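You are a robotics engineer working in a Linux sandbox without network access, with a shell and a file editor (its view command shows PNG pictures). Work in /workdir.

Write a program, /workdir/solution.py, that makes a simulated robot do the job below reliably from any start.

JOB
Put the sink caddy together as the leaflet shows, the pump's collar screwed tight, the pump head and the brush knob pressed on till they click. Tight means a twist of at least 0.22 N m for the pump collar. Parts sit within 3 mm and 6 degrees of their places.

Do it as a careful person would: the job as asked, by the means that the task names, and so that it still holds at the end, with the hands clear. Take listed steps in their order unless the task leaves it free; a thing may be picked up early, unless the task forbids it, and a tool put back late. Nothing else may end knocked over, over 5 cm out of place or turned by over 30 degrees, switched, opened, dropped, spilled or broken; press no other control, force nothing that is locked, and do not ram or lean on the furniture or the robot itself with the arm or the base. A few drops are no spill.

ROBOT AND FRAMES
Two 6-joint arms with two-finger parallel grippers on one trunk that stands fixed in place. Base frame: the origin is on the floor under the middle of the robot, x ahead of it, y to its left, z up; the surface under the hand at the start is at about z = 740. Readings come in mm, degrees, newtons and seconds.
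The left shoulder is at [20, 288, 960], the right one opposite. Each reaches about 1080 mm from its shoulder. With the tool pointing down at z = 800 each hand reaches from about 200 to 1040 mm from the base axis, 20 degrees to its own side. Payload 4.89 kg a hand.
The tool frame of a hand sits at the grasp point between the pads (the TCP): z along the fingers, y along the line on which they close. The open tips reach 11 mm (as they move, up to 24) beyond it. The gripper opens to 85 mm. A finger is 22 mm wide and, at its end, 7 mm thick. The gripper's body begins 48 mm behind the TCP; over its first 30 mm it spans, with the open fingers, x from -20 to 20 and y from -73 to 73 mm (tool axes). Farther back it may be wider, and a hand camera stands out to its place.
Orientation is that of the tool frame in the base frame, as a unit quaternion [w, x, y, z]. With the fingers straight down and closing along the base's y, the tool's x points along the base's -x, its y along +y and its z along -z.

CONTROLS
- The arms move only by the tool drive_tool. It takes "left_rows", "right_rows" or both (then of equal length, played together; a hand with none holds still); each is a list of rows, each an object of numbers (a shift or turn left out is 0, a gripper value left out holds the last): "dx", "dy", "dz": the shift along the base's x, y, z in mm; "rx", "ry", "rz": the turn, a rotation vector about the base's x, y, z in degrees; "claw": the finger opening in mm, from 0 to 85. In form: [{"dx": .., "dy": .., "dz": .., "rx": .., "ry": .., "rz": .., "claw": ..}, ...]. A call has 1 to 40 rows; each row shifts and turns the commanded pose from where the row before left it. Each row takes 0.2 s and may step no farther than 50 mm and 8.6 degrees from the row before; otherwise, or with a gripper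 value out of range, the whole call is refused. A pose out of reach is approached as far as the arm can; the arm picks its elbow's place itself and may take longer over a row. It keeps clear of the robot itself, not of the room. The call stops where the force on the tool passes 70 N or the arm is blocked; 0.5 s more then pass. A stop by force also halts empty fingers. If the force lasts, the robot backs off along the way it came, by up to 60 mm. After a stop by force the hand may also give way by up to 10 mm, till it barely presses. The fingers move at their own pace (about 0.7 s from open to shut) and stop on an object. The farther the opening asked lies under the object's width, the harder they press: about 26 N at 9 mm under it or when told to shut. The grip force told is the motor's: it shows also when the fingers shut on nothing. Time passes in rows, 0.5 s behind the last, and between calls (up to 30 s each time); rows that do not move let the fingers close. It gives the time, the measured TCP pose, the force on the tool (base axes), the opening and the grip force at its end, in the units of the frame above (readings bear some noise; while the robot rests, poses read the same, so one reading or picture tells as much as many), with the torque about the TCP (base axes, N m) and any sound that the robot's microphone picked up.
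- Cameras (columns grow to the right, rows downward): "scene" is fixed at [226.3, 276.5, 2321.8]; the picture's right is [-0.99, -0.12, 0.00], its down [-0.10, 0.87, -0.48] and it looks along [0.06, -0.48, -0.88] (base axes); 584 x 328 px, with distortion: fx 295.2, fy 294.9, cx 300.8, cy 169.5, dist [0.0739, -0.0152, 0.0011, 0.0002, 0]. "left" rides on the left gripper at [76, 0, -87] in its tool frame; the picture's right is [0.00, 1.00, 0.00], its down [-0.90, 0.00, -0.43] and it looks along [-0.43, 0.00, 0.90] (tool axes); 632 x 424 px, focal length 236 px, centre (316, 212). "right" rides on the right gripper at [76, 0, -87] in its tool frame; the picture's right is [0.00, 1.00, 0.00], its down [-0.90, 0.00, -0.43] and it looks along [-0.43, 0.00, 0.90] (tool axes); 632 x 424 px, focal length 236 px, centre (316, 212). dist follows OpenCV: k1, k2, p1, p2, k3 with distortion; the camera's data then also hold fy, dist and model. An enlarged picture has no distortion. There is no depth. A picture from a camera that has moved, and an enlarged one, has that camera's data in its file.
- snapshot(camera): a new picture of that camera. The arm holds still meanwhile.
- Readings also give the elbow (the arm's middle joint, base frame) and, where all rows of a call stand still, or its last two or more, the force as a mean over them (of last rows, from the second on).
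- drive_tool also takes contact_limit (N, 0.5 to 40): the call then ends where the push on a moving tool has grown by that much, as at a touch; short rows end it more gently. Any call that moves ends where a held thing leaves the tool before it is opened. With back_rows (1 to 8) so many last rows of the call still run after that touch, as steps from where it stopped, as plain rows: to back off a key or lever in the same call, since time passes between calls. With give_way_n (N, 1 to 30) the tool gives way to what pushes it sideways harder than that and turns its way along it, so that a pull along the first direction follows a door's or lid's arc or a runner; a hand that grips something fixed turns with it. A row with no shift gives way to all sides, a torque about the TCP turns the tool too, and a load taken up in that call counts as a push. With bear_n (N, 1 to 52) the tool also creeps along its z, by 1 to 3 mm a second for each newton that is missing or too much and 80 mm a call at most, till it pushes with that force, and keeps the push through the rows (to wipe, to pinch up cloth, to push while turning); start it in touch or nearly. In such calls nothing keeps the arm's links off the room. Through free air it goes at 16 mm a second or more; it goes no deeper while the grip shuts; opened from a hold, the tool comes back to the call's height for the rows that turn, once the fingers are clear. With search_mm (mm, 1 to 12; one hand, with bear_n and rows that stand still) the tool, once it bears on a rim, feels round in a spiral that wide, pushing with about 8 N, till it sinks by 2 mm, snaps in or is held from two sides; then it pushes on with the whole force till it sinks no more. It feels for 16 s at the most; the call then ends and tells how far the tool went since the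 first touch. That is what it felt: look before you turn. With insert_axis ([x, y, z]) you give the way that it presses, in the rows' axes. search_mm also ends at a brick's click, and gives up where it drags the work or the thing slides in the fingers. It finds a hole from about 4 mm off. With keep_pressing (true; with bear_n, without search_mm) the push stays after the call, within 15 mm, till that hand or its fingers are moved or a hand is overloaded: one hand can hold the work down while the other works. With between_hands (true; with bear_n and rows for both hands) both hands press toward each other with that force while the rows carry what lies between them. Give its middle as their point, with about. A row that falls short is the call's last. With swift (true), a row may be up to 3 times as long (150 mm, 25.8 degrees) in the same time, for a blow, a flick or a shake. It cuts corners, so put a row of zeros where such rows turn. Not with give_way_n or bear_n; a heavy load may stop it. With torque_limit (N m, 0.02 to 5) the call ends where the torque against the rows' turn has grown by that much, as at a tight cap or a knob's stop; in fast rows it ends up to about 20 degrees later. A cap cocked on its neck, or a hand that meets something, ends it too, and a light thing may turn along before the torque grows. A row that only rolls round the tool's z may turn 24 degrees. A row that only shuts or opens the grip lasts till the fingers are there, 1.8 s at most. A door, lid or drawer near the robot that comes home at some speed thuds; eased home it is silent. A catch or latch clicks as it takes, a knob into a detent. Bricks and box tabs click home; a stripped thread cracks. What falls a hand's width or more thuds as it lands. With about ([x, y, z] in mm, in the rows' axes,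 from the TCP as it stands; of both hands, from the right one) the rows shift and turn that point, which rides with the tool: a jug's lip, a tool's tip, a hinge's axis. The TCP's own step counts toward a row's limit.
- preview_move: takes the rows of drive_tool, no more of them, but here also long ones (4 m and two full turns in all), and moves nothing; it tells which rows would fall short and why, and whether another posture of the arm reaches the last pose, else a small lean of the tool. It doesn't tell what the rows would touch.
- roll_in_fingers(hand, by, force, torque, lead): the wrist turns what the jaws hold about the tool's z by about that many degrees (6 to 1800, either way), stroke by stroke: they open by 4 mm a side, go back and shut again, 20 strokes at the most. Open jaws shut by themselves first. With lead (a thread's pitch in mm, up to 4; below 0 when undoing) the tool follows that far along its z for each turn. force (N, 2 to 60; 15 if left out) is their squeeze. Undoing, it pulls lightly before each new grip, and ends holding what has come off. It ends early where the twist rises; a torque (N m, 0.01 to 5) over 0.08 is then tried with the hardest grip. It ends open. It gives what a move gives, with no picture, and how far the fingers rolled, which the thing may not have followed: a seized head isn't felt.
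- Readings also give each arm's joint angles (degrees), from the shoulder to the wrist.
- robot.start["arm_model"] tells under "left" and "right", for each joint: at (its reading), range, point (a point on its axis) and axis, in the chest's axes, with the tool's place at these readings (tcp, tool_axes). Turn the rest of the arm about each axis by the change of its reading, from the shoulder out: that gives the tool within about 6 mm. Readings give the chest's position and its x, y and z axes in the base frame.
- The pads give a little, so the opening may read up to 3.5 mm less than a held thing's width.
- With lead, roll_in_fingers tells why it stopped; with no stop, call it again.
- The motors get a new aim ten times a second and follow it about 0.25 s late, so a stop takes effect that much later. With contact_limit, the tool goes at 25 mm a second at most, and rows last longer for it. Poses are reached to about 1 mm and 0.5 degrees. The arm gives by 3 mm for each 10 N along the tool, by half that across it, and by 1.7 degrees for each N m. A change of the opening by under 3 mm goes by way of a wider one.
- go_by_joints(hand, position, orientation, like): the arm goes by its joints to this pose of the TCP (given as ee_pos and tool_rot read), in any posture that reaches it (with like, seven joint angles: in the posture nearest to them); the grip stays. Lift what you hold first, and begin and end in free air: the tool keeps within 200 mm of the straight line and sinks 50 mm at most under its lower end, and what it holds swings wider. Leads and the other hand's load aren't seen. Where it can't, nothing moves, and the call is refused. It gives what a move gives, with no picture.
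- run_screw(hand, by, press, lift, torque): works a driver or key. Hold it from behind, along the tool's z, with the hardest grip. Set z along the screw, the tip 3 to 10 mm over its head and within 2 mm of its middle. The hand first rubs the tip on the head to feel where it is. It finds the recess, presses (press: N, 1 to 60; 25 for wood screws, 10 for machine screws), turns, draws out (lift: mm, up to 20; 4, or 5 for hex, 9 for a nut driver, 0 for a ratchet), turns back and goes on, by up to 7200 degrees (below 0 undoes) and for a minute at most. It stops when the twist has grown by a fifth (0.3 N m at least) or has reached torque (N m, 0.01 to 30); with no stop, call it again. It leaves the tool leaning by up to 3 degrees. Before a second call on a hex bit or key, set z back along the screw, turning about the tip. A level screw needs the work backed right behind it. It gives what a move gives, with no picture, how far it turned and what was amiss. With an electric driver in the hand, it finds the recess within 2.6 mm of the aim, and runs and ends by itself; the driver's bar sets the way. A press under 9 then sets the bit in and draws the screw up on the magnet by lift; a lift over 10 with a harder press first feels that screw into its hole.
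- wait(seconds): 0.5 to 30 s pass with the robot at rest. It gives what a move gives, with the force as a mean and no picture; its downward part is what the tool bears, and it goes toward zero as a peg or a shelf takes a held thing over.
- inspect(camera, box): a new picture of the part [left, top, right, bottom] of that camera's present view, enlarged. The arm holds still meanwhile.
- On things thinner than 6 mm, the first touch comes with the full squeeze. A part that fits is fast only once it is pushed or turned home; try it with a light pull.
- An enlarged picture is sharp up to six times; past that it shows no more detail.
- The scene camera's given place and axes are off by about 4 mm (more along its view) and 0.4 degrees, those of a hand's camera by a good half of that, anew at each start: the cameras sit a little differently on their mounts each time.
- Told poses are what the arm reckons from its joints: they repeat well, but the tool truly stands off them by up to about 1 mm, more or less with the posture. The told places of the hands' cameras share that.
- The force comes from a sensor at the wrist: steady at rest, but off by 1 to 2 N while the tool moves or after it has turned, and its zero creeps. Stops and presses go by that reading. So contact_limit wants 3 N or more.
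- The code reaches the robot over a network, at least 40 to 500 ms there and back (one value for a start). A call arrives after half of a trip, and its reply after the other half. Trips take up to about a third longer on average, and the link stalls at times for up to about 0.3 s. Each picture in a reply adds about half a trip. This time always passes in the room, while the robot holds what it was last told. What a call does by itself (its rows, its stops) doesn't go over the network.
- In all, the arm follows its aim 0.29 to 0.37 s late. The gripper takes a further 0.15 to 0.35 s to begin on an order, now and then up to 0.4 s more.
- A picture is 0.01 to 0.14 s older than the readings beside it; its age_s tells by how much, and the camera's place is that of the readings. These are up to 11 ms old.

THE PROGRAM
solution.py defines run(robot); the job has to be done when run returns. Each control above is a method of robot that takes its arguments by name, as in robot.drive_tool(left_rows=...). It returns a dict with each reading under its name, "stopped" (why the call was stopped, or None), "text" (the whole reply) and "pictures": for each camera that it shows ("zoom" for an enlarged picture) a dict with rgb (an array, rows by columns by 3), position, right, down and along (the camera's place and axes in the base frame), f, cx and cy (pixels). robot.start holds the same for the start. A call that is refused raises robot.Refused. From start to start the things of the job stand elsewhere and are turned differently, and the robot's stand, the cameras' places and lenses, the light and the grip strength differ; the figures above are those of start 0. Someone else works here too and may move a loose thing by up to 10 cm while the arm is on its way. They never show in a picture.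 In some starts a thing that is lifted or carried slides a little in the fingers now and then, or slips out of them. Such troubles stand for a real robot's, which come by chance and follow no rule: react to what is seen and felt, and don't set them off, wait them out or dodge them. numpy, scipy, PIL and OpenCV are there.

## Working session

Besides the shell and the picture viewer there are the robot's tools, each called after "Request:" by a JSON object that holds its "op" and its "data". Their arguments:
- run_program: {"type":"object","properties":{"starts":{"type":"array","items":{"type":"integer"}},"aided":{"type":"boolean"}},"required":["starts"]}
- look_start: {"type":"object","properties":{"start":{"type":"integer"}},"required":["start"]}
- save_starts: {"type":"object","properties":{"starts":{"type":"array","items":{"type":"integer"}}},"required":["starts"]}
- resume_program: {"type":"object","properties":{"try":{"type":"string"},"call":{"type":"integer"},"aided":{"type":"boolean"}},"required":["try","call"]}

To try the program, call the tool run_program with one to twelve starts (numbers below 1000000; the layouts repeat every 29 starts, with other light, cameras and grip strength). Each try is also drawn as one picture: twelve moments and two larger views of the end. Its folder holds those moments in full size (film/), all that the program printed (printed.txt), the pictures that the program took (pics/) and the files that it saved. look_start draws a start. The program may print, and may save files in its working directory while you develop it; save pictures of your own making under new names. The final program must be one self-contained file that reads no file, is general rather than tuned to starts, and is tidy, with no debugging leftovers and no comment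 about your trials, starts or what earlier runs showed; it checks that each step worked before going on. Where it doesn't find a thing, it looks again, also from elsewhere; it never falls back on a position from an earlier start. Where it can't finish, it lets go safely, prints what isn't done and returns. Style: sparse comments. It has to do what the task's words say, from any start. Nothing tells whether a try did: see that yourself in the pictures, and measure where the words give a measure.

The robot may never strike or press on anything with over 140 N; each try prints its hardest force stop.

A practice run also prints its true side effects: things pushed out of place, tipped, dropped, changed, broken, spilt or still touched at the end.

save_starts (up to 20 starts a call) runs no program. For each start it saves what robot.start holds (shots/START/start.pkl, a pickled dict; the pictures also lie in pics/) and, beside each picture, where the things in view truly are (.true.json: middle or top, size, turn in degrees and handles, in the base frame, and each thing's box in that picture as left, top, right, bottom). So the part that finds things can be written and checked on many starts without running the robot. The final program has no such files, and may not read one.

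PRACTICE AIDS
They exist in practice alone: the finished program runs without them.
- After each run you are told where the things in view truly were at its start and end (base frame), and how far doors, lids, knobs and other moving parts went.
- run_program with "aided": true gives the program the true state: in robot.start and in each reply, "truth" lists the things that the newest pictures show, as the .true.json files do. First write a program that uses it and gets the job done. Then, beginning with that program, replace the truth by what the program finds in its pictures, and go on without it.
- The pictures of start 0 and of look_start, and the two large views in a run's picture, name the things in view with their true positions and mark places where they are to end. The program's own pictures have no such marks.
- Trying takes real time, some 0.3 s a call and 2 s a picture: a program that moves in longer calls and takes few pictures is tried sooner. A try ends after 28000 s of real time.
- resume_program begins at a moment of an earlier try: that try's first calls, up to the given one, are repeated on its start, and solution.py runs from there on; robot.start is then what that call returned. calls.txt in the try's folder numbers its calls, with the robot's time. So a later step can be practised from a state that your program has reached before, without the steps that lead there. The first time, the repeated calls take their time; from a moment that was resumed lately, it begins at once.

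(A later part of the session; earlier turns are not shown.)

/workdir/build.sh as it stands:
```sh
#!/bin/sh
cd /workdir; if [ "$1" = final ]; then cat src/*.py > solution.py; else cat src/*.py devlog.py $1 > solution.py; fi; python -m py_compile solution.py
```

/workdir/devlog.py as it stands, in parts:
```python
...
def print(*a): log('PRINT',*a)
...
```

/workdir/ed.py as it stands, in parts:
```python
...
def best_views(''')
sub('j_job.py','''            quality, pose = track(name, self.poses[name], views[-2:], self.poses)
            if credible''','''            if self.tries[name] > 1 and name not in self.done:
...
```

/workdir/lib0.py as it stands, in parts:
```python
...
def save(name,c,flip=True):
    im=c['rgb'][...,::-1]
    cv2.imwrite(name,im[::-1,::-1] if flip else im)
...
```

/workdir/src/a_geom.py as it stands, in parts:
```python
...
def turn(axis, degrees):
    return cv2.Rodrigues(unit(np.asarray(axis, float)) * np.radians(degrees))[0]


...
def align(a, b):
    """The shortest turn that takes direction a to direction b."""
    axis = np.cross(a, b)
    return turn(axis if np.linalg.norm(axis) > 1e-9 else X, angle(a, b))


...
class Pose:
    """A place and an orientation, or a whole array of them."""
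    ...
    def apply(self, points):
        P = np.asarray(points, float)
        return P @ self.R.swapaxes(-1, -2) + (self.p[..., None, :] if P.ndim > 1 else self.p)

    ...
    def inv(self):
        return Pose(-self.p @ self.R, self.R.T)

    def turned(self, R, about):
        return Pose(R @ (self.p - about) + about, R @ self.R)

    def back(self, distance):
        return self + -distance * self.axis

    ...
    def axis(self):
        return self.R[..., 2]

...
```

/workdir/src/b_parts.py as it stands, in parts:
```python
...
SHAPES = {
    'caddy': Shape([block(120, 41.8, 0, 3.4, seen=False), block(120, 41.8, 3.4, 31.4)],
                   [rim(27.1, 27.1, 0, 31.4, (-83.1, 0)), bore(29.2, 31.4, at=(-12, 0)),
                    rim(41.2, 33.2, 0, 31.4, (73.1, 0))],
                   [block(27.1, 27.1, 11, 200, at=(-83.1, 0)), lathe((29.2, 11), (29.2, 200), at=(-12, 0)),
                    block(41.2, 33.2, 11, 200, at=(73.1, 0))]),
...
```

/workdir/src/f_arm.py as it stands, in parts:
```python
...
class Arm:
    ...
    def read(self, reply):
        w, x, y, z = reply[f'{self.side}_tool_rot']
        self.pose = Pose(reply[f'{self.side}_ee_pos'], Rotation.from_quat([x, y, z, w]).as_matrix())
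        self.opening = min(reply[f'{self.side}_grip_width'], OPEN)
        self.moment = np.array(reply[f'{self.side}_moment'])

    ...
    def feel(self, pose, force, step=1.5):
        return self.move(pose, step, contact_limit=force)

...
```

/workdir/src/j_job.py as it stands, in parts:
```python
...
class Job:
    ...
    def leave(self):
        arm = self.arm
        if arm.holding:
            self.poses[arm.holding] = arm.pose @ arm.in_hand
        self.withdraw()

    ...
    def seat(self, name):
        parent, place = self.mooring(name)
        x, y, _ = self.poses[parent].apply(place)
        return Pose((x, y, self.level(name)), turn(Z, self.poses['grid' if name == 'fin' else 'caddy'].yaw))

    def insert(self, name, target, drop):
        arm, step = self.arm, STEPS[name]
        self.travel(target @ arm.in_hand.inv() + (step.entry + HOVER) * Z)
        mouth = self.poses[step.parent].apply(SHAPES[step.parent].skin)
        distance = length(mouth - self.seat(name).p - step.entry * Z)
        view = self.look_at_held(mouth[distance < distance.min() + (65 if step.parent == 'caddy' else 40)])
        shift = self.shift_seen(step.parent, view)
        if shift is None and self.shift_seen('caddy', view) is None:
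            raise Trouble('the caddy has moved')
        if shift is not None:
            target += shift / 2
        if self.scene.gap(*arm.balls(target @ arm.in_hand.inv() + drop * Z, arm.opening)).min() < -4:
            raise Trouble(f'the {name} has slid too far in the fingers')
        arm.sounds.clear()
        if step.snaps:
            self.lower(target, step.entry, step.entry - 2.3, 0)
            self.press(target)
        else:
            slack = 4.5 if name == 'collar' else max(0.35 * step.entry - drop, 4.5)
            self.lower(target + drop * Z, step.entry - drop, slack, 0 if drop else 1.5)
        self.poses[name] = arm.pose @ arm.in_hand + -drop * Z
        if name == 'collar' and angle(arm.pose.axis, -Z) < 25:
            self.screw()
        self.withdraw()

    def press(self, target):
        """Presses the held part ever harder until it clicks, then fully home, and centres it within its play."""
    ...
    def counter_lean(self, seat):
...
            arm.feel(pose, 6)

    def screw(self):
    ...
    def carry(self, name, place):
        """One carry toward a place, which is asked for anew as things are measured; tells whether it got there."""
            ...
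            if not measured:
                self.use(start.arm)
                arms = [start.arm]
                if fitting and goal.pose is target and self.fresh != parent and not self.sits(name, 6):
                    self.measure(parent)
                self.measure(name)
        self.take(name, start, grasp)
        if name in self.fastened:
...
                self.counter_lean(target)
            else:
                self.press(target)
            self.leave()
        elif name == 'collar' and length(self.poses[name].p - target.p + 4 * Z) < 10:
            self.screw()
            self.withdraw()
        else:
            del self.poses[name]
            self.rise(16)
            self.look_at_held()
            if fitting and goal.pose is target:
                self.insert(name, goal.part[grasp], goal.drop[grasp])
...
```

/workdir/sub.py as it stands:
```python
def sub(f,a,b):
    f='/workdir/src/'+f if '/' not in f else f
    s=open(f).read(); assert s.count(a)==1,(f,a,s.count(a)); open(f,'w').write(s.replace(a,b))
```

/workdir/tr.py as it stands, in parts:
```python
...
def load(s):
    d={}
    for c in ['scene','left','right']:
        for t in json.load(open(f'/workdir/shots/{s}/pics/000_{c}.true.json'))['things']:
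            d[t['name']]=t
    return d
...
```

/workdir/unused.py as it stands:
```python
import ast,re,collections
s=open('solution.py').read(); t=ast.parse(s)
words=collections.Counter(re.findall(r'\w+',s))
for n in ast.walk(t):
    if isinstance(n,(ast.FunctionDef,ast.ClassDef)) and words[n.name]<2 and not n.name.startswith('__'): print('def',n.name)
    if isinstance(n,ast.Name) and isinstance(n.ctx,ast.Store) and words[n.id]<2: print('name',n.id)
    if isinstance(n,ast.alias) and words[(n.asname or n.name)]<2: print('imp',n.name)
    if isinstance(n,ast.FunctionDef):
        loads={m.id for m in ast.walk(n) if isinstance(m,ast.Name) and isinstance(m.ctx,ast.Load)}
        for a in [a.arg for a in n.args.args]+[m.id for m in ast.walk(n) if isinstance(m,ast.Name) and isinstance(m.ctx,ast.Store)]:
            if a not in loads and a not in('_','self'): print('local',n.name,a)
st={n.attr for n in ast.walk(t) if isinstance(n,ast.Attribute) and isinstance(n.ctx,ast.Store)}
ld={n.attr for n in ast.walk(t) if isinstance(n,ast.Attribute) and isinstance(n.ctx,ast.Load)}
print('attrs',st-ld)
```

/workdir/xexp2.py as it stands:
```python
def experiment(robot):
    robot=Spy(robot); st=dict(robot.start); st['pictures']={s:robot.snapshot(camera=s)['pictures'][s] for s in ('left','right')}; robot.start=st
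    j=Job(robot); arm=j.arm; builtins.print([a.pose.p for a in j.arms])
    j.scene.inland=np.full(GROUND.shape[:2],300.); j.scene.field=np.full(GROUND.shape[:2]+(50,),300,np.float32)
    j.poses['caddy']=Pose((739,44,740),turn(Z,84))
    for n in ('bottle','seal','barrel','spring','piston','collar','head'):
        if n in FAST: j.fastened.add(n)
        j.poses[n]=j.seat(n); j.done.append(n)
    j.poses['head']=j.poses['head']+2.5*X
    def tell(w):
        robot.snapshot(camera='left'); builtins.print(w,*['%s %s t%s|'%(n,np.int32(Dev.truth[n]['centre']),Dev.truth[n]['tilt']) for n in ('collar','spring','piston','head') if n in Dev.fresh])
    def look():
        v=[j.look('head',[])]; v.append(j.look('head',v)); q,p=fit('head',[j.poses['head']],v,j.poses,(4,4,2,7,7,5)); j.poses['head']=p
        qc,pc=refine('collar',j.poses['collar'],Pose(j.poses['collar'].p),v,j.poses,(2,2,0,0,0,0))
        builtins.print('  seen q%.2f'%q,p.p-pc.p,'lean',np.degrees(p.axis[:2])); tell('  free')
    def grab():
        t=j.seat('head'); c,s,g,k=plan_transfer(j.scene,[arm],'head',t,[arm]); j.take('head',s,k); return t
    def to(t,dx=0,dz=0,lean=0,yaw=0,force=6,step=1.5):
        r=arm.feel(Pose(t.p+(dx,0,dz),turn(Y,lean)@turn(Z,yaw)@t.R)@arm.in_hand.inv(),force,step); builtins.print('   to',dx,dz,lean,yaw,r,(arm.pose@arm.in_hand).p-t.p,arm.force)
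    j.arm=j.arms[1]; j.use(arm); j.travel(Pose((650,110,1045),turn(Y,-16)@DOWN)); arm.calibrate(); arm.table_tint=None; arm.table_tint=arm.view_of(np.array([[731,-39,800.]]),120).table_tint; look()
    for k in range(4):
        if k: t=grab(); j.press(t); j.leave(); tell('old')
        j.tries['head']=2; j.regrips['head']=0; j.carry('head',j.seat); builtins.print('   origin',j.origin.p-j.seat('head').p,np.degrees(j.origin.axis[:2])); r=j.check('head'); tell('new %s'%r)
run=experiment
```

```bash
cd /workdir && python - <<'E'
from sub import sub
sub('j_job.py','''        """Lifts the held head a little and sets it down just past upright, so that it does not tip back."""
        past = (seat.p - self.origin.p) * [0.5, 0.5, 0]
        tool = Pose(self.origin.p + 3 * past, align(Z, 60 * Z + past) @ seat.R) @ self.arm.in_hand.inv()
        for pose in (self.arm.pose + Z, tool + Z, tool):
            self.arm.feel(pose, 6)
''','''        """Lifts the held head, which leans within its play, a little and sets it down just past upright."""
        arm, middle = self.arm, self.origin.apply(SHAPES['head'].height / 2 * Z)
        off = (middle - seat.p) * [1, 1, 0]
        tool = arm.pose.turned(turn(Z, seat.yaw - self.origin.yaw) @ align(off + 30 * Z, Z), middle) + -1.25 * off
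        for pose in (arm.pose + 1.3 * Z, tool + 1.3 * Z, tool):
            arm.feel(pose, 6)
''')
sub('j_job.py','''            self.press(target)
            if name == 'head':
                self.counter_lean(target)
            self.leave()
''','''            if name == 'head' and self.origin.p[2] < target.p[2] + 2.2:
                self.counter_lean(target)
            else:
                self.press(target)
            self.leave()
''')
s=open('xexp2.py').read()
s=s.replace("j.carry('head',j.seat); r=","j.carry('head',j.seat); builtins.print('   origin',j.origin.p-j.seat('head').p,np.degrees(j.origin.axis[:2])); r=")
open('xexp2.py','w').write(s)
E
./build.sh xexp2.py; grep -n "def turned" -A5 src/a_geom.py; grep -n "def yaw" -A4 src/a_geom.py
```

```text
88:    def turned(self, R, about):
89-        return Pose(R @ (self.p - about) + about, R @ self.R)
90-
91-    def back(self, distance):
92-        return self + -distance * self.axis
93-
99:    def yaw(self):
100-        return heading(self.R[:, 0])
101-
102-
103-def stack(poses):
```

Request:
{"op": "resume_program", "data": {"try": "053_start362", "call": 328, "aided": true}}

```text
start 362: the program ran to its end; ended at 1048 s after 147 calls; force stops 0; side effects: none; picture: runs/059_start362/film.png
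truly, at the start (base frame, mm): sink caddy middle [739.0, 44.0, 756.0], turned 84.0 degrees; drain grid middle [697.0, -155.0, 756.0], turned -50.0 degrees; sponge fin middle [741.0, 275.0, 799.0], turned -76.0 degrees; brush cup middle [877.0, -213.0, 758.0], turned -150.0 degrees; brush head middle [848.0, -59.0, 769.0], turned -92.0 degrees; soap bottle middle [784.0, 458.0, 794.0], turned -48.0 degrees; neck seal middle [626.0, 186.0, 744.0], turned 105.0 degrees; pump barrel middle [807.0, 292.0, 814.0], turned -76.0 degrees; pump spring middle [874.0, 299.0, 757.0], turned 6.0 degrees; pump piston middle [661.0, 51.0, 765.0], turned 128.0 degrees; brush knob middle [841.0, 29.0, 763.0], turned 163.0 degrees; pump collar middle [924.0, 90.0, 754.0], turned 159.0 degrees; pump head middle [646.0, 405.0, 751.0], turned 3.0 degrees; parts rack middle [772.0, 309.0, 770.0], turned -76.0 degrees; cracked seal middle [700.0, 570.0, 745.0], turned -90.0 degrees
truly, at the end (base frame, mm): sink caddy middle [739.0, 44.0, 756.0], turned 84.0 degrees; drain grid middle [697.0, -155.0, 756.0], turned -50.0 degrees; sponge fin middle [741.0, 275.0, 799.0], turned -76.0 degrees; brush cup middle [877.0, -213.0, 758.0], turned -150.0 degrees; brush head middle [848.0, -59.0, 769.0], turned -92.0 degrees; soap bottle middle [732.0, -38.0, 805.0], turned -96.0 degrees; pump piston middle [733.0, -38.0, 881.0], turned 105.0 degrees; brush knob middle [841.0, 29.0, 763.0], turned 163.0 degrees; pump collar middle [732.0, -38.0, 859.0], turned -169.0 degrees; pump head middle [747.0, -39.0, 906.0], turned 84.0 degrees; leaflet middle [1130.0, 39.0, 873.0], turned -85.0 degrees; parts rack middle [772.0, 309.0, 770.0], turned -76.0 degrees
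[array([ 390.2,  441.4, 1058.8]), array([783.6, -49.5, 978.7])]
  seen q0.77 [ 2.3 -0.  51.8] lean [ 4.2 -1.4]
  free collar [731 -39 859] t0| piston [732 -39 881] t4| head [747 -40 906] t4|
   origin [2.8 0.1 2.1] [ 3.9 -1.2]
new True collar [732 -39 859] t0| piston [732 -39 881] t2| head [747 -41 906] t2|
old collar [732 -39 859] t0| piston [733 -39 881] t5| head [748 -40 905] t5|
   origin [2.6 0.6 1.5] [4.5 0.5]
new True collar [732 -39 859] t0| piston [733 -39 881] t2| head [747 -41 906] t2|
old collar [732 -39 859] t0| piston [733 -39 881] t4| head [749 -40 905] t4|
   origin [2.3 0.1 1.5] [4.3 0.2]
new False collar [732 -38 859] t0| piston [733 -38 881] t5| head [749 -40 905] t5|
old collar [732 -38 859] t0| piston [733 -38 881] t3| head [748 -40 906] t3|
   origin [1.7 0.7 1.7] [ 3.3 -0.1]
new True collar [732 -38 859] t0| piston [733 -38 881] t2| head [747 -39 906] t2|
```

```bash
cd /workdir && python - <<'E'
from sub import sub
sub('j_job.py','target.p[2] + 2.2:','target.p[2] + 2.7:')
E
./build.sh final && cp solution.py final_060.py && awk 'length>120' src/*.py; python unused.py; wc -l solution.py; grep -n "truth\|open(\|Dev\b" solution.py
```

```text
def run
attrs set()
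1855 solution.py
```

Request:
{"op": "run_program", "data": {"starts": [366,367,368,369,370,371,372,373,374,375]}}

```text
start 366: the program ran to its end; ended at 1405 s after 557 calls; force stops 0; side effects: none; picture: runs/060_start366/film.png
truly, at the start (base frame, mm): sink caddy middle [719.0, 19.0, 756.0], turned 99.0 degrees; drain grid middle [652.0, -210.0, 756.0], turned 164.0 degrees; sponge fin middle [834.0, 253.0, 799.0], turned -101.0 degrees; brush cup middle [845.0, 157.0, 758.0], turned -1.0 degrees; brush head middle [840.0, -159.0, 769.0], turned -138.0 degrees; soap bottle middle [647.0, 270.0, 794.0], turned -133.0 degrees; neck seal middle [805.0, 408.0, 744.0], turned -127.0 degrees; pump barrel middle [835.0, 319.0, 772.0], turned 78.0 degrees; pump piston middle [827.0, -46.0, 765.0], turned 84.0 degrees; brush knob middle [762.0, -195.0, 763.0], turned 23.0 degrees; pump collar middle [604.0, 95.0, 754.0], turned -10.0 degrees; pump head middle [730.0, 387.0, 751.0], turned -103.0 degrees; cracked seal middle [700.0, 570.0, 745.0], turned -90.0 degrees
truly, at the end (base frame, mm): sink caddy middle [719.0, 19.0, 756.0], turned 99.0 degrees; drain grid middle [708.0, 91.0, 767.0], turned 100.0 degrees; sponge fin middle [709.0, 92.0, 791.0], turned -80.0 degrees; brush cup middle [720.0, 8.0, 769.0], turned -46.0 degrees; brush head middle [720.0, 8.0, 784.0], turned -91.0 degrees; soap bottle middle [733.0, -63.0, 805.0], turned -81.0 degrees; neck seal middle [734.0, -63.0, 863.0], turned -174.0 degrees; pump barrel middle [734.0, -62.0, 819.0], turned 96.0 degrees; pump piston middle [734.0, -63.0, 881.0], turned 47.0 degrees; brush knob middle [720.0, 8.0, 824.0], turned 85.0 degrees; pump collar middle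 [733.0, -63.0, 859.0], turned -29.0 degrees; pump head middle [748.0, -61.0, 906.0], turned 99.0 degrees
done

start 367: the program ran to its end; ended at 1656 s after 607 calls; force stops 0; side effects: none; picture: runs/060_start367/film.png
truly, at the start (base frame, mm): sink caddy middle [757.0, 11.0, 756.0], turned -93.0 degrees; drain grid middle [700.0, -172.0, 756.0], turned -11.0 degrees; sponge fin middle [874.0, 198.0, 799.0], turned -79.0 degrees; brush cup middle [903.0, -96.0, 758.0], turned 102.0 degrees; brush head middle [871.0, -177.0, 769.0], turned -24.0 degrees; soap bottle middle [786.0, 227.0, 794.0], turned -159.0 degrees; neck seal middle [867.0, -9.0, 744.0], turned -116.0 degrees; pump barrel middle [941.0, 211.0, 814.0], turned -79.0 degrees; pump spring middle [667.0, 52.0, 757.0], turned -36.0 degrees; pump piston middle [956.0, 0.0, 765.0], turned 151.0 degrees; brush knob middle [638.0, -61.0, 763.0], turned 32.0 degrees; pump collar middle [806.0, 333.0, 754.0], turned 170.0 degrees; pump head middle [653.0, 201.0, 751.0], turned 21.0 degrees; cracked seal middle [700.0, 520.0, 745.0], turned -90.0 degrees; parts rack middle [907.0, 230.0, 770.0], turned -79.0 degrees; scrap tray middle [860.0, 550.0, 752.0], turned -90.0 degrees
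truly, at the end (base frame, mm): sink caddy middle [757.0, 11.0, 756.0], turned -93.0 degrees; drain grid middle [753.0, -62.0, 767.0], turned 87.0 degrees; sponge fin middle [753.0, -62.0, 791.0], turned -93.0 degrees; brush cup middle [758.0, 23.0, 769.0], turned 147.0 degrees; brush head middle [757.0, 24.0, 784.0], turned 9.0 degrees; soap bottle middle [762.0, 94.0, 805.0], turned 175.0 degrees; neck seal middle [761.0, 94.0, 863.0], turned -123.0 degrees; pump barrel middle [761.0, 94.0, 819.0], turned -103.0 degrees; pump spring middle [760.0, 95.0, 839.0], turned -14.0 degrees; pump piston middle [761.0, 94.0, 881.0], turned 142.0 degrees; brush knob middle [757.0, 24.0, 824.0], turned 77.0 degrees; pump collar middle [762.0, 94.0, 859.0], turned -39.0 degrees; pump head middle [748.0, 95.0, 906.0], turned -93.0 degrees
collar: the collar slipped
collar: the collar has moved
done

start 368: the program ran to its end; ended at 1172 s after 458 calls; force stops 0; side effects: none; picture: runs/060_start368/film.png
truly, at the start (base frame, mm): sink caddy middle [680.0, -84.0, 756.0], turned -89.0 degrees; drain grid middle [702.0, -352.0, 756.0], turned -19.0 degrees; sponge fin middle [780.0, 34.0, 799.0], turned -88.0 degrees; brush cup middle [825.0, -231.0, 758.0], turned 103.0 degrees; brush head middle [987.0, -383.0, 769.0], turned -141.0 degrees; soap bottle middle [814.0, -54.0, 794.0], turned 114.0 degrees; neck seal middle [621.0, 154.0, 744.0], turned 79.0 degrees; pump barrel middle [848.0, 37.0, 814.0], turned -88.0 degrees; pump spring middle [820.0, -139.0, 757.0], turned 16.0 degrees; pump piston middle [883.0, 235.0, 765.0], turned -127.0 degrees; brush knob middle [677.0, -438.0, 763.0], turned 140.0 degrees; pump collar middle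 [715.0, 159.0, 754.0], turned -33.0 degrees; pump head middle [807.0, 266.0, 751.0], turned 110.0 degrees; cracked seal middle [700.0, 370.0, 745.0], turned -90.0 degrees; new seal middle [700.0, 460.0, 745.0], turned -90.0 degrees; parts rack middle [817.0, 61.0, 770.0], turned -88.0 degrees
truly, at the end (base frame, mm): sink caddy middle [679.0, -84.0, 756.0], turned -89.0 degrees; drain grid middle [680.0, -157.0, 767.0], turned -89.0 degrees; sponge fin middle [680.0, -157.0, 791.0], turned -89.0 degrees; brush cup middle [678.0, -72.0, 769.0], turned 162.0 degrees; brush head middle [678.0, -73.0, 784.0], turned -101.0 degrees; soap bottle middle [678.0, -1.0, 805.0], turned 89.0 degrees; neck seal middle [678.0, -1.0, 863.0], turned 60.0 degrees; pump spring middle [677.0, -1.0, 839.0], turned 30.0 degrees; pump piston middle [677.0, -1.0, 881.0], turned -160.0 degrees; brush knob middle [678.0, -73.0, 824.0], turned 170.0 degrees; pump collar middle [678.0, -1.0, 859.0], turned 0.0 degrees; pump head middle [664.0, -1.0, 906.0], turned -88.0 degrees; new seal middle [700.0, 460.0, 745.0], turned -90.0 degrees; cracked seal middle [700.0, 370.0, 745.0], turned -90.0 degrees
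done

start 369: the program ran to its end; ended at 1550 s after 564 calls; force stops 0; side effects: none; picture: runs/060_start369/film.png
truly, at the start (base frame, mm): sink caddy middle [850.0, -1.0, 756.0], turned 0.0 degrees; drain grid middle [708.0, -127.0, 756.0], turned 55.0 degrees; sponge fin middle [791.0, 140.0, 799.0], turned -75.0 degrees; brush cup middle [643.0, -13.0, 758.0], turned 36.0 degrees; brush head middle [835.0, -159.0, 769.0], turned -153.0 degrees; soap bottle middle [695.0, 228.0, 794.0], turned -81.0 degrees; neck seal middle [942.0, 133.0, 744.0], turned 143.0 degrees; pump barrel middle [856.0, 157.0, 814.0], turned -75.0 degrees; pump spring middle [613.0, 120.0, 757.0], turned 64.0 degrees; brush knob middle [714.0, -268.0, 763.0], turned -110.0 degrees; pump collar middle [901.0, 314.0, 754.0], turned 96.0 degrees; pump head middle [688.0, 97.0, 751.0], turned -70.0 degrees; parts rack middle [821.0, 173.0, 770.0], turned -75.0 degrees
truly, at the end (base frame, mm): sink caddy middle [850.0, 0.0, 756.0], turned 0.0 degrees; drain grid middle [922.0, 0.0, 767.0], turned 0.0 degrees; sponge fin middle [922.0, 0.0, 791.0], turned 0.0 degrees; brush cup middle [839.0, -1.0, 769.0], turned -85.0 degrees; brush head middle [837.0, -1.0, 784.0], turned 147.0 degrees; soap bottle middle [767.0, 0.0, 805.0], turned -92.0 degrees; neck seal middle [768.0, 0.0, 863.0], turned 111.0 degrees; pump barrel middle [767.0, 0.0, 819.0], turned -67.0 degrees; pump spring middle [768.0, 1.0, 839.0], turned 42.0 degrees; pump piston middle [767.0, 0.0, 881.0], turned -20.0 degrees; brush knob middle [837.0, -1.0, 824.0], turned -140.0 degrees; pump collar middle [767.0, 0.0, 859.0], turned 11.0 degrees; pump head middle [767.0, -14.0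, 906.0], turned 0.0 degrees; cracked seal middle [700.0, 520.0, 745.0], turned -90.0 degrees
head: the head has moved
done

start 370: the program ran to its end; ended at 1710 s after 623 calls; force stops 0; side effects: none; picture: runs/060_start370/film.png
truly, at the start (base frame, mm): sink caddy middle [743.0, 67.0, 756.0], turned -141.0 degrees; drain grid middle [537.0, 27.0, 756.0], turned 120.0 degrees; sponge fin middle [931.0, 164.0, 799.0], turned -138.0 degrees; brush cup middle [708.0, -226.0, 758.0], turned 145.0 degrees; brush head middle [640.0, -93.0, 769.0], turned -139.0 degrees; soap bottle middle [943.0, 372.0, 794.0], turned -7.0 degrees; neck seal middle [853.0, -40.0, 744.0], turned -4.0 degrees; pump barrel middle [977.0, 113.0, 814.0], turned -138.0 degrees; pump spring middle [966.0, 314.0, 757.0], turned -134.0 degrees; pump piston middle [712.0, 261.0, 765.0], turned 94.0 degrees; brush knob middle [604.0, 152.0, 763.0], turned 114.0 degrees; pump collar middle [715.0, 174.0, 754.0], turned 132.0 degrees; pump head middle [931.0, 8.0, 751.0], turned -1.0 degrees; leaflet middle [974.0, -212.0, 873.0], turned -130.0 degrees
truly, at the end (base frame, mm): sink caddy middle [743.0, 66.0, 756.0], turned -141.0 degrees; drain grid middle [686.0, 21.0, 767.0], turned 39.0 degrees; sponge fin middle [686.0, 21.0, 791.0], turned -141.0 degrees; brush cup middle [753.0, 73.0, 769.0], turned 176.0 degrees; brush head middle [752.0, 73.0, 784.0], turned -108.0 degrees; soap bottle middle [807.0, 118.0, 805.0], turned -52.0 degrees; neck seal middle [807.0, 118.0, 863.0], turned 6.0 degrees; pump barrel middle [807.0, 118.0, 819.0], turned -143.0 degrees; pump spring middle [808.0, 118.0, 839.0], turned -154.0 degrees; pump piston middle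 [807.0, 119.0, 881.0], turned 83.0 degrees; brush knob middle [752.0, 73.0, 824.0], turned 129.0 degrees; pump collar middle [807.0, 118.0, 859.0], turned 166.0 degrees; pump head middle [798.0, 130.0, 906.0], turned -141.0 degrees
head: the head slipped
grid: the grid has moved
done

start 371: the program ran to its end; ended at 1475 s after 510 calls; force stops 0; side effects: none; picture: runs/060_start371/film.png
truly, at the start (base frame, mm): sink caddy middle [856.0, -212.0, 756.0], turned 6.0 degrees; drain grid middle [726.0, -366.0, 756.0], turned 77.0 degrees; sponge fin middle [840.0, 84.0, 799.0], turned -83.0 degrees; brush cup middle [734.0, -85.0, 758.0], turned -56.0 degrees; brush head middle [667.0, -237.0, 769.0], turned -40.0 degrees; soap bottle middle [742.0, 224.0, 794.0], turned 7.0 degrees; neck seal middle [749.0, 16.0, 744.0], turned -45.0 degrees; pump barrel middle [934.0, 113.0, 773.0], turned 104.0 degrees; pump spring middle [695.0, 58.0, 757.0], turned 22.0 degrees; pump piston middle [809.0, 13.0, 765.0], turned 5.0 degrees; brush knob middle [835.0, -101.0, 763.0], turned 151.0 degrees; pump collar middle [663.0, -3.0, 754.0], turned -101.0 degrees; pump head middle [873.0, 274.0, 751.0], turned 93.0 degrees; cracked seal middle [700.0, 370.0, 745.0], turned -90.0 degrees; new seal middle [700.0, 460.0, 745.0], turned -90.0 degrees; parts rack middle [875.0, 114.0, 770.0], turned -83.0 degrees
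truly, at the end (base frame, mm): sink caddy middle [856.0, -212.0, 756.0], turned 6.0 degrees; drain grid middle [928.0, -203.0, 767.0], turned 7.0 degrees; sponge fin middle [928.0, -203.0, 791.0], turned 7.0 degrees; brush cup middle [843.0, -213.0, 769.0], turned 79.0 degrees; brush head middle [841.0, -213.0, 784.0], turned -68.0 degrees; soap bottle middle [773.0, -221.0, 805.0], turned 6.0 degrees; neck seal middle [773.0, -221.0, 863.0], turned -80.0 degrees; pump barrel middle [773.0, -221.0, 819.0], turned 80.0 degrees; pump spring middle [772.0, -221.0, 839.0], turned -14.0 degrees; brush knob middle [841.0, -213.0, 824.0], turned 106.0 degrees; pump collar middle [773.0, -221.0, 859.0], turned -142.0 degrees; pump head middle [774.0, -234.0, 906.0], turned 6.0 degrees; new seal middle [700.0, 460.0, 745.0], turned -90.0 degrees; cracked seal middle [700.0, 370.0, 745.0], turned -90.0 degrees
done

start 372: the program ran to its end; ended at 1358 s after 500 calls; force stops 0; side effects: none; picture: runs/060_start372/film.png
truly, at the start (base frame, mm): sink caddy middle [788.0, -89.0, 756.0], turned -86.0 degrees; drain grid middle [896.0, -335.0, 756.0], turned -177.0 degrees; sponge fin middle [812.0, 93.0, 799.0], turned -94.0 degrees; brush cup middle [672.0, -166.0, 758.0], turned 82.0 degrees; brush head middle [680.0, -323.0, 769.0], turned -178.0 degrees; soap bottle middle [669.0, 243.0, 794.0], turned 62.0 degrees; neck seal middle [930.0, -29.0, 744.0], turned -75.0 degrees; pump barrel middle [879.0, 89.0, 814.0], turned -94.0 degrees; pump spring middle [618.0, 104.0, 757.0], turned 155.0 degrees; pump piston middle [757.0, 62.0, 765.0], turned -121.0 degrees; brush knob middle [903.0, -131.0, 763.0], turned -129.0 degrees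; pump collar middle [862.0, 215.0, 754.0], turned 58.0 degrees; pump head middle [763.0, 295.0, 751.0], turned 133.0 degrees; cracked seal middle [700.0, 420.0, 745.0], turned -90.0 degrees; new seal middle [700.0, 510.0, 745.0], turned -90.0 degrees
truly, at the end (base frame, mm): sink caddy middle [788.0, -89.0, 756.0], turned -86.0 degrees; drain grid middle [794.0, -162.0, 767.0], turned -86.0 degrees; sponge fin middle [794.0, -161.0, 791.0], turned -86.0 degrees; brush cup middle [786.0, -76.0, 769.0], turned 127.0 degrees; brush head middle [787.0, -77.0, 784.0], turned -117.0 degrees; soap bottle middle [782.0, -6.0, 805.0], turned 93.0 degrees; pump barrel middle [782.0, -6.0, 819.0], turned -93.0 degrees; pump spring middle [781.0, -6.0, 839.0], turned 150.0 degrees; pump piston middle [781.0, -6.0, 881.0], turned 178.0 degrees; brush knob middle [787.0, -77.0, 824.0], turned -85.0 degrees; pump collar middle [782.0, -6.0, 859.0], turned 0.0 degrees; pump head middle [767.0, -7.0, 906.0], turned -86.0 degrees; cracked seal middle [700.0, 420.0, 745.0], turned -90.0 degrees; new seal middle [700.0, 510.0, 745.0], turned -90.0 degrees
done

start 373: the program ran to its end; ended at 1485 s after 532 calls; force stops 0; side effects: none; picture: runs/060_start373/film.png
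truly, at the start (base frame, mm): sink caddy middle [760.0, -70.0, 756.0], turned -93.0 degrees; drain grid middle [634.0, -53.0, 756.0], turned 176.0 degrees; sponge fin middle [742.0, 171.0, 799.0], turned -106.0 degrees; brush cup middle [913.0, -308.0, 758.0], turned -112.0 degrees; brush head middle [856.0, -40.0, 769.0], turned 152.0 degrees; soap bottle middle [658.0, 315.0, 794.0], turned -112.0 degrees; neck seal middle [894.0, 44.0, 744.0], turned 119.0 degrees; pump barrel middle [792.0, 197.0, 772.0], turned 179.0 degrees; pump spring middle [876.0, -98.0, 757.0], turned 63.0 degrees; pump piston middle [675.0, 61.0, 765.0], turned 81.0 degrees; brush knob middle [909.0, -195.0, 763.0], turned -67.0 degrees; pump collar middle [822.0, 296.0, 754.0], turned 58.0 degrees; pump head middle [648.0, 179.0, 751.0], turned 78.0 degrees; parts rack middle [785.0, 185.0, 770.0], turned -106.0 degrees; cracked seal middle [700.0, 470.0, 745.0], turned -90.0 degrees
truly, at the end (base frame, mm): sink caddy middle [760.0, -70.0, 756.0], turned -93.0 degrees; drain grid middle [756.0, -144.0, 767.0], turned 88.0 degrees; sponge fin middle [756.0, -144.0, 791.0], turned -92.0 degrees; brush cup middle [761.0, -58.0, 769.0], turned -51.0 degrees; brush head middle [760.0, -60.0, 784.0], turned -177.0 degrees; soap bottle middle [764.0, 13.0, 805.0], turned -94.0 degrees; neck seal middle [763.0, 13.0, 863.0], turned 114.0 degrees; pump barrel middle [763.0, 13.0, 819.0], turned 125.0 degrees; pump piston middle [763.0, 13.0, 881.0], turned 78.0 degrees; brush knob middle [760.0, -60.0, 824.0], turned -20.0 degrees; pump collar middle [764.0, 13.0, 859.0], turned 31.0 degrees; pump head middle [749.0, 13.0, 906.0], turned -91.0 degrees; cracked seal middle [700.0,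 470.0, 745.0], turned -90.0 degrees
knob: the knob slipped
done

start 374: the program ran to its end; ended at 1373 s after 558 calls; force stops 0; side effects: none; picture: runs/060_start374/film.png
truly, at the start (base frame, mm): sink caddy middle [738.0, 39.0, 756.0], turned -87.0 degrees; drain grid middle [753.0, -174.0, 756.0], turned 66.0 degrees; sponge fin middle [808.0, 241.0, 799.0], turned -56.0 degrees; brush cup middle [961.0, -108.0, 758.0], turned -102.0 degrees; brush head middle [907.0, 83.0, 769.0], turned 83.0 degrees; soap bottle middle [892.0, -15.0, 794.0], turned 87.0 degrees; neck seal middle [627.0, -23.0, 744.0], turned -6.0 degrees; pump barrel middle [865.0, 279.0, 814.0], turned -56.0 degrees; pump spring middle [843.0, 149.0, 757.0], turned -54.0 degrees; pump piston middle [682.0, 322.0, 765.0], turned -120.0 degrees; brush knob middle [666.0, -135.0, 763.0], turned 110.0 degrees; pump collar middle [897.0, 411.0, 754.0], turned 142.0 degrees; pump head middle [669.0, 214.0, 751.0], turned 127.0 degrees; parts rack middle [826.0, 283.0, 770.0], turned -56.0 degrees; cracked seal middle [700.0, 570.0, 745.0], turned -90.0 degrees; new seal middle [700.0, 660.0, 745.0], turned -90.0 degrees
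truly, at the end (base frame, mm): sink caddy middle [738.0, 39.0, 756.0], turned -87.0 degrees; drain grid middle [742.0, -33.0, 767.0], turned 93.0 degrees; sponge fin middle [742.0, -33.0, 791.0], turned -87.0 degrees; brush cup middle [737.0, 51.0, 769.0], turned -41.0 degrees; brush head middle [737.0, 51.0, 784.0], turned 146.0 degrees; soap bottle middle [733.0, 122.0, 805.0], turned 92.0 degrees; neck seal middle [733.0, 122.0, 863.0], turned 4.0 degrees; pump barrel middle [733.0, 122.0, 819.0], turned -75.0 degrees; pump piston middle [733.0, 122.0, 881.0], turned -140.0 degrees; brush knob middle [737.0, 51.0, 824.0], turned 156.0 degrees; pump collar middle [733.0, 122.0, 859.0], turned 100.0 degrees; pump head middle [719.0, 121.0, 906.0], turned -87.0 degrees
cup: the fingers missed the cup
cup: no way to grasp the cup
done

start 375: the program ran to its end; ended at 1277 s after 554 calls; force stops 0; side effects: none; picture: runs/060_start375/film.png
truly, at the start (base frame, mm): sink caddy middle [799.0, 16.0, 756.0], turned -10.0 degrees; drain grid middle [916.0, -235.0, 756.0], turned 168.0 degrees; sponge fin middle [770.0, 125.0, 799.0], turned -89.0 degrees; brush cup middle [1023.0, -202.0, 758.0], turned 95.0 degrees; brush head middle [692.0, -316.0, 769.0], turned -110.0 degrees; soap bottle middle [722.0, 364.0, 794.0], turned -117.0 degrees; neck seal middle [606.0, -104.0, 744.0], turned -107.0 degrees; pump barrel middle [838.0, 127.0, 814.0], turned -89.0 degrees; pump spring middle [816.0, 292.0, 757.0], turned 92.0 degrees; pump piston middle [925.0, 176.0, 765.0], turned 147.0 degrees; brush knob middle [656.0, -188.0, 763.0], turned -102.0 degrees; pump collar middle [766.0, 258.0, 754.0], turned 133.0 degrees; pump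 head middle [582.0, 171.0, 751.0], turned -28.0 degrees; cracked seal middle [700.0, 470.0, 745.0], turned -90.0 degrees; parts rack middle [807.0, 151.0, 770.0], turned -89.0 degrees; new seal middle [700.0, 560.0, 745.0], turned -90.0 degrees
truly, at the end (base frame, mm): sink caddy middle [799.0, 16.0, 756.0], turned -10.0 degrees; drain grid middle [871.0, 2.0, 767.0], turned 169.0 degrees; sponge fin middle [872.0, 2.0, 791.0], turned -11.0 degrees; brush cup middle [787.0, 18.0, 769.0], turned -141.0 degrees; brush head middle [787.0, 18.0, 784.0], turned -154.0 degrees; soap bottle middle [717.0, 31.0, 805.0], turned -102.0 degrees; neck seal middle [717.0, 31.0, 863.0], turned -152.0 degrees; pump barrel middle [717.0, 31.0, 819.0], turned -99.0 degrees; pump spring middle [717.0, 32.0, 839.0], turned 77.0 degrees; pump piston middle [717.0, 31.0, 881.0], turned 126.0 degrees; brush knob middle [787.0, 18.0, 824.0], turned -117.0 degrees; pump collar middle [717.0, 31.0, 859.0], turned 150.0 degrees; pump head middle [715.0, 18.0, 906.0], turned -10.0 degrees; cracked seal middle [700.0, 470.0, 745.0], turned -90.0 degrees
seal: the seal slipped
done
```

```bash
cd /workdir && cmp solution.py final_060.py && sed -n 55,90p src/b_parts.py && ls runs/060_start371 runs/060_start371/film && python - <<'E'
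import numpy as np
from PIL import Image
D={366:((719,19,99),dict(grid=(708,91),fin=(709,92),cup=(720,8),brush=(720,8),bottle=(733,-63),piston=(734,-63),head=(748,-61))),
367:((757,11,-93),dict(grid=(753,-62),fin=(753,-62),cup=(758,23),brush=(757,24),bottle=(762,94),piston=(761,94),spring=(760,95),head=(748,95))),
368:((679,-84,-89),dict(grid=(680,-157),fin=(680,-157),cup=(678,-72),brush=(678,-73),bottle=(678,-1),piston=(677,-1),head=(664,-1))),
369:((850,0,0),dict(grid=(922,0),fin=(922,0),cup=(839,-1),brush=(837,-1),bottle=(767,0),piston=(767,0),head=(767,-14))),
370:((743,66,-141),dict(grid=(686,21),fin=(686,21),cup=(753,73),brush=(752,73),bottle=(807,118),piston=(807,119),head=(798,130))),
371:((856,-212,6),dict(grid=(928,-203),fin=(928,-203),cup=(843,-213),brush=(841,-213),bottle=(773,-221),head=(774,-234))),
372:((788,-89,-86),dict(grid=(794,-162),fin=(794,-161),cup=(786,-76),brush=(787,-77),bottle=(782,-6),piston=(781,-6),head=(767,-7))),
373:((760,-70,-93),dict(grid=(756,-144),fin=(756,-144),cup=(761,-58),brush=(760,-60),bottle=(764,13),piston=(763,13),head=(749,13))),
374:((738,39,-87),dict(grid=(742,-33),fin=(742,-33),cup=(737,51),brush=(737,51),bottle=(733,122),piston=(733,122),head=(719,121))),
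375:((799,16,-10),dict(grid=(871,2),fin=(872,2),cup=(787,18),brush=(787,18),bottle=(717,31),piston=(717,31),head=(715,18)))}
for s,((x,y,a),d) in D.items():
    c,n=np.cos(np.radians(a)),np.sin(np.radians(a))
    print(s,' '.join('%s(%.1f,%.1f)'%(k,c*(p[0]-x)+n*(p[1]-y),-n*(p[0]-x)+c*(p[1]-y)) for k,p in d.items()))
print(Image.open('runs/060_start371/film.png').size)
E
tail -3 runs/060_start371/calls.txt | cut -c1-300; grep -c "snap\|click" runs/060_start3*/calls.txt
```

```text
        self.parent, self.seat, self.entry, self.drop = parent, np.array(seat, float), entry, drop
        self.holds = [(np.array(at) if np.ndim(at) else at * Z, width, across, sum(penalty) + 0.3 * rank ** 0.5)
                      for rank, (at, width, across, *penalty) in enumerate(holds)]
        self.rests = [turn(Y, rest[0]) @ turn(Z, rest[1]) if np.ndim(rest) else turn(Y, rest) for rest in rests]
        self.period, self.reversible, self.snaps = period, reversible, snaps


STEPS = {
    'bottle': Fitting('caddy', (-83.1, 0, 11), 21, 0, [(70, 52, 90), (50, 52, 90)], period=90),
    'seal': Fitting('bottle', (0, 0, 108), 0, 0, [(5.2, 28, 90)], reversible=True),
    'barrel': Fitting('bottle', (0, 0, 16), 100, 46, [(102, 28, 90), (84, 19, 90), (70, 19, 90)], (84, 180)),
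    'spring': Fitting('barrel', (0, 0, 55), 49, 38, [(27, 11.1, 90)], reversible=True),
    'piston': Fitting('barrel', (0, 0, 89), 15, 0, [(40, 9, 90), (31, 9, 90), (7, 12.5, 90, 4),
                                                    (25, 50, None, 6), ((4, 0, 25), 50, None, 9)], (0, 93)),
    'collar': Fitting('barrel', (0, 0, 87), 52, 0, [(16, 36.5, 90)], (0, 90, 180)),
    'head': Fitting('piston', (0, 0, 39), 11, 0,
                    [(12, 26, a + half) for a in (0, 20, -20, 40, -40, 55, -55) for half in (0, 180)]
                    + [((x, -13.5, 16), 53, a, 4) for x in (-3, 3) for a in (-90, 90)]
                    + [(3, 26, a, 24) for a in (78, 102, -78, -102)] + [(11, 22, None, 6)],
                    (0, (90, 12), (-90, -12), 180), period=360, snaps=True),
    'cup': Fitting('caddy', (-12, 0, 11), 21, 6, [(29.5, 56, 90), (18, 56, 90)], (0, 90, 180)),
    'brush': Fitting('cup', (0, 0, 4), 32, 6, [(37, 45, 90), (53, 12, 90)], (0, 90, 141)),
    'knob': Fitting('brush', (0, 0, 46), 12, 0, [(29.5, 35.5, 90)], (0, 90, 77, 180), snaps=True),
    'grid': Fitting('caddy', (73.1, 0, 11), 21, 6, [(22, 16, 0), (27, 52, 90), (1.5, 63.6, 90)],
                    (0, 25, 138, (101, 90), 180), period=180),
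    'fin': Fitting('grid', (0, 0, 3), 29, 6, [(60, 5.8, 0), (48, 60, 90), ((2, 0, 48), 60, 90, 4),
                                              (37.3, 74.6, None, 6), ((2, 0, 37.3), 74.6, None, 8)],
                   (0, 90, (90, 90)), period=180),
}
# Where parts sit once they are fast, counted from a part that is then still in sight.
FAST = {'collar': ('bottle', (0, 0, 94)), 'head': ('collar', (0, 0, 50)), 'knob': ('cup', (0, 0, 50))}
runs/060_start371:
calls.txt
film
film.png
pics
printed.txt
solution.py

runs/060_start371/film:
00_0s.png
01_34s.png
02_75s.png
03_157s.png
04_223s.png
05_331s.png
06_488s.png
07_678s.png
08_946s.png
09_1107s.png
10_1297s.png
11_1475s.png
366 grid(72.8,-0.4) fin(73.7,-1.5) cup(-11.0,0.7) brush(-11.0,0.7) bottle(-83.2,-1.0) piston(-83.3,-2.0) head(-83.6,-16.1)
367 grid(73.1,-0.2) fin(73.1,-0.2) cup(-12.0,0.4) brush(-13.0,-0.7) bottle(-83.1,0.6) piston(-83.1,-0.3) spring(-84.0,-1.4) head(-83.4,-13.4)
368 grid(73.0,-0.3) fin(73.0,-0.3) cup(-12.0,-0.8) brush(-11.0,-0.8) bottle(-83.0,0.4) piston(-83.0,-0.6) head(-83.2,-13.5)
369 grid(72.0,0.0) fin(72.0,0.0) cup(-11.0,-1.0) brush(-13.0,-1.0) bottle(-83.0,0.0) piston(-83.0,0.0) head(-83.0,-14.0)
370 grid(72.6,-0.9) fin(72.6,-0.9) cup(-12.2,0.9) brush(-11.4,0.2) bottle(-82.5,-0.1) piston(-83.1,-0.9) head(-83.0,-15.1)
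371 grid(72.5,1.4) fin(72.5,1.4) cup(-13.0,0.4) brush(-15.0,0.6) bottle(-83.5,-0.3) head(-83.9,-13.3)
372 grid(73.2,0.9) fin(72.2,1.0) cup(-13.1,-1.1) brush(-12.0,-0.2) bottle(-83.2,-0.2) piston(-83.3,-1.2) head(-83.3,-15.2)
373 grid(74.1,-0.1) fin(74.1,-0.1) cup(-12.0,0.4) brush(-10.0,-0.5) bottle(-83.1,-0.3) piston(-83.0,-1.3) head(-82.3,-15.3)
374 grid(72.1,0.2) fin(72.1,0.2) cup(-12.0,-0.4) brush(-12.0,-0.4) bottle(-83.1,-0.6) piston(-83.1,-0.6) head(-82.9,-14.7)
375 grid(73.3,-1.3) fin(74.3,-1.1) cup(-12.2,-0.1) brush(-12.2,-0.1) bottle(-83.4,0.5) piston(-83.4,0.5) head(-83.1,-12.6)
(1280, 1000)
508 1457.9 s inspect
509 1471.8 s drive_tool
510 1474.7 s drive_tool
runs/060_start366/calls.txt:0
runs/060_start367/calls.txt:0
runs/060_start368/calls.txt:0
runs/060_start369/calls.txt:0
runs/060_start370/calls.txt:0
runs/060_start371/calls.txt:0
runs/060_start372/calls.txt:0
runs/060_start373/calls.txt:0
runs/060_start374/calls.txt:0
runs/060_start375/calls.txt:0
```

View /workdir/runs/060_start371/film.png

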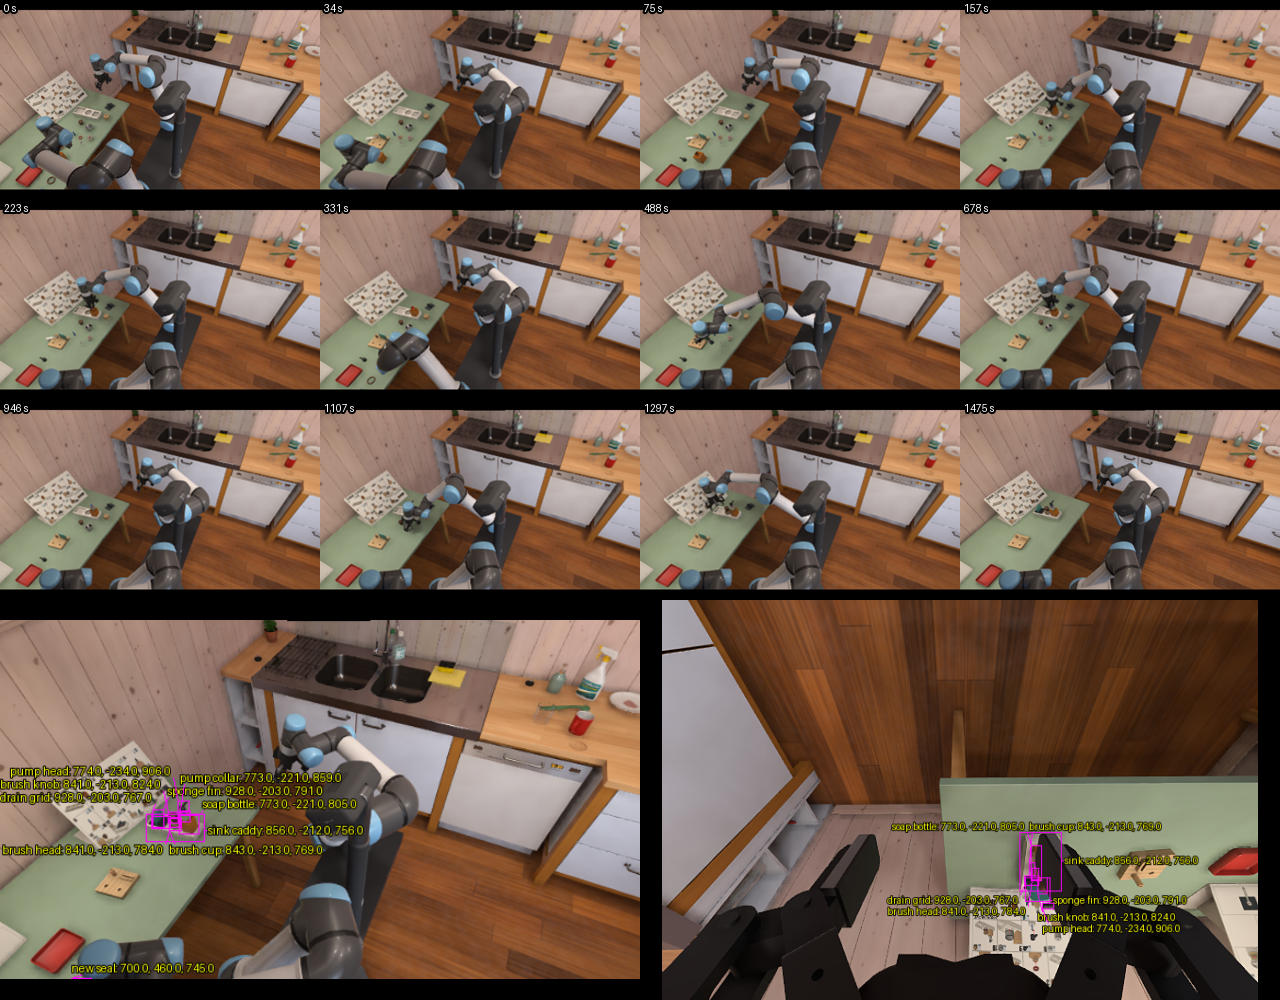

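```bash
cd /workdir && ls runs/060_start374/pics | grep -v json | wc -l && OMP_NUM_THREADS=1 python - <<'E'
import glob,json,numpy as np
from PIL import Image,ImageDraw
fs=sorted(glob.glob('runs/060_start374/pics/*.png'))
sel=[]
for i,f in enumerate(fs):
    try: j=json.load(open(f[:-4]+'.json'))
    except Exception as e: continue
    p=np.array(j['position']); 
    if i>len(fs)*0.4 and np.linalg.norm(p-[961,-108,760])<235: sel.append(f)
print(len(fs),[s.split('/')[-1] for s in sel])
sel=sel[:15]
W=Image.new('RGB',(5*316,3*212))
for k,f in enumerate(sel):
    im=Image.open(f).convert('RGB').resize((316,212)); ImageDraw.Draw(im).text((3,3),f.split('/')[-1],fill='yellow'); W.paste(im,(k%5*316,k//5*212))
W.save('view/cup374.png')
E
```

```text
185
185 ['347_zoom.png', '349_zoom.png', '352_zoom.png', '448_zoom.png', '451_zoom.png', '456_zoom.png']
```

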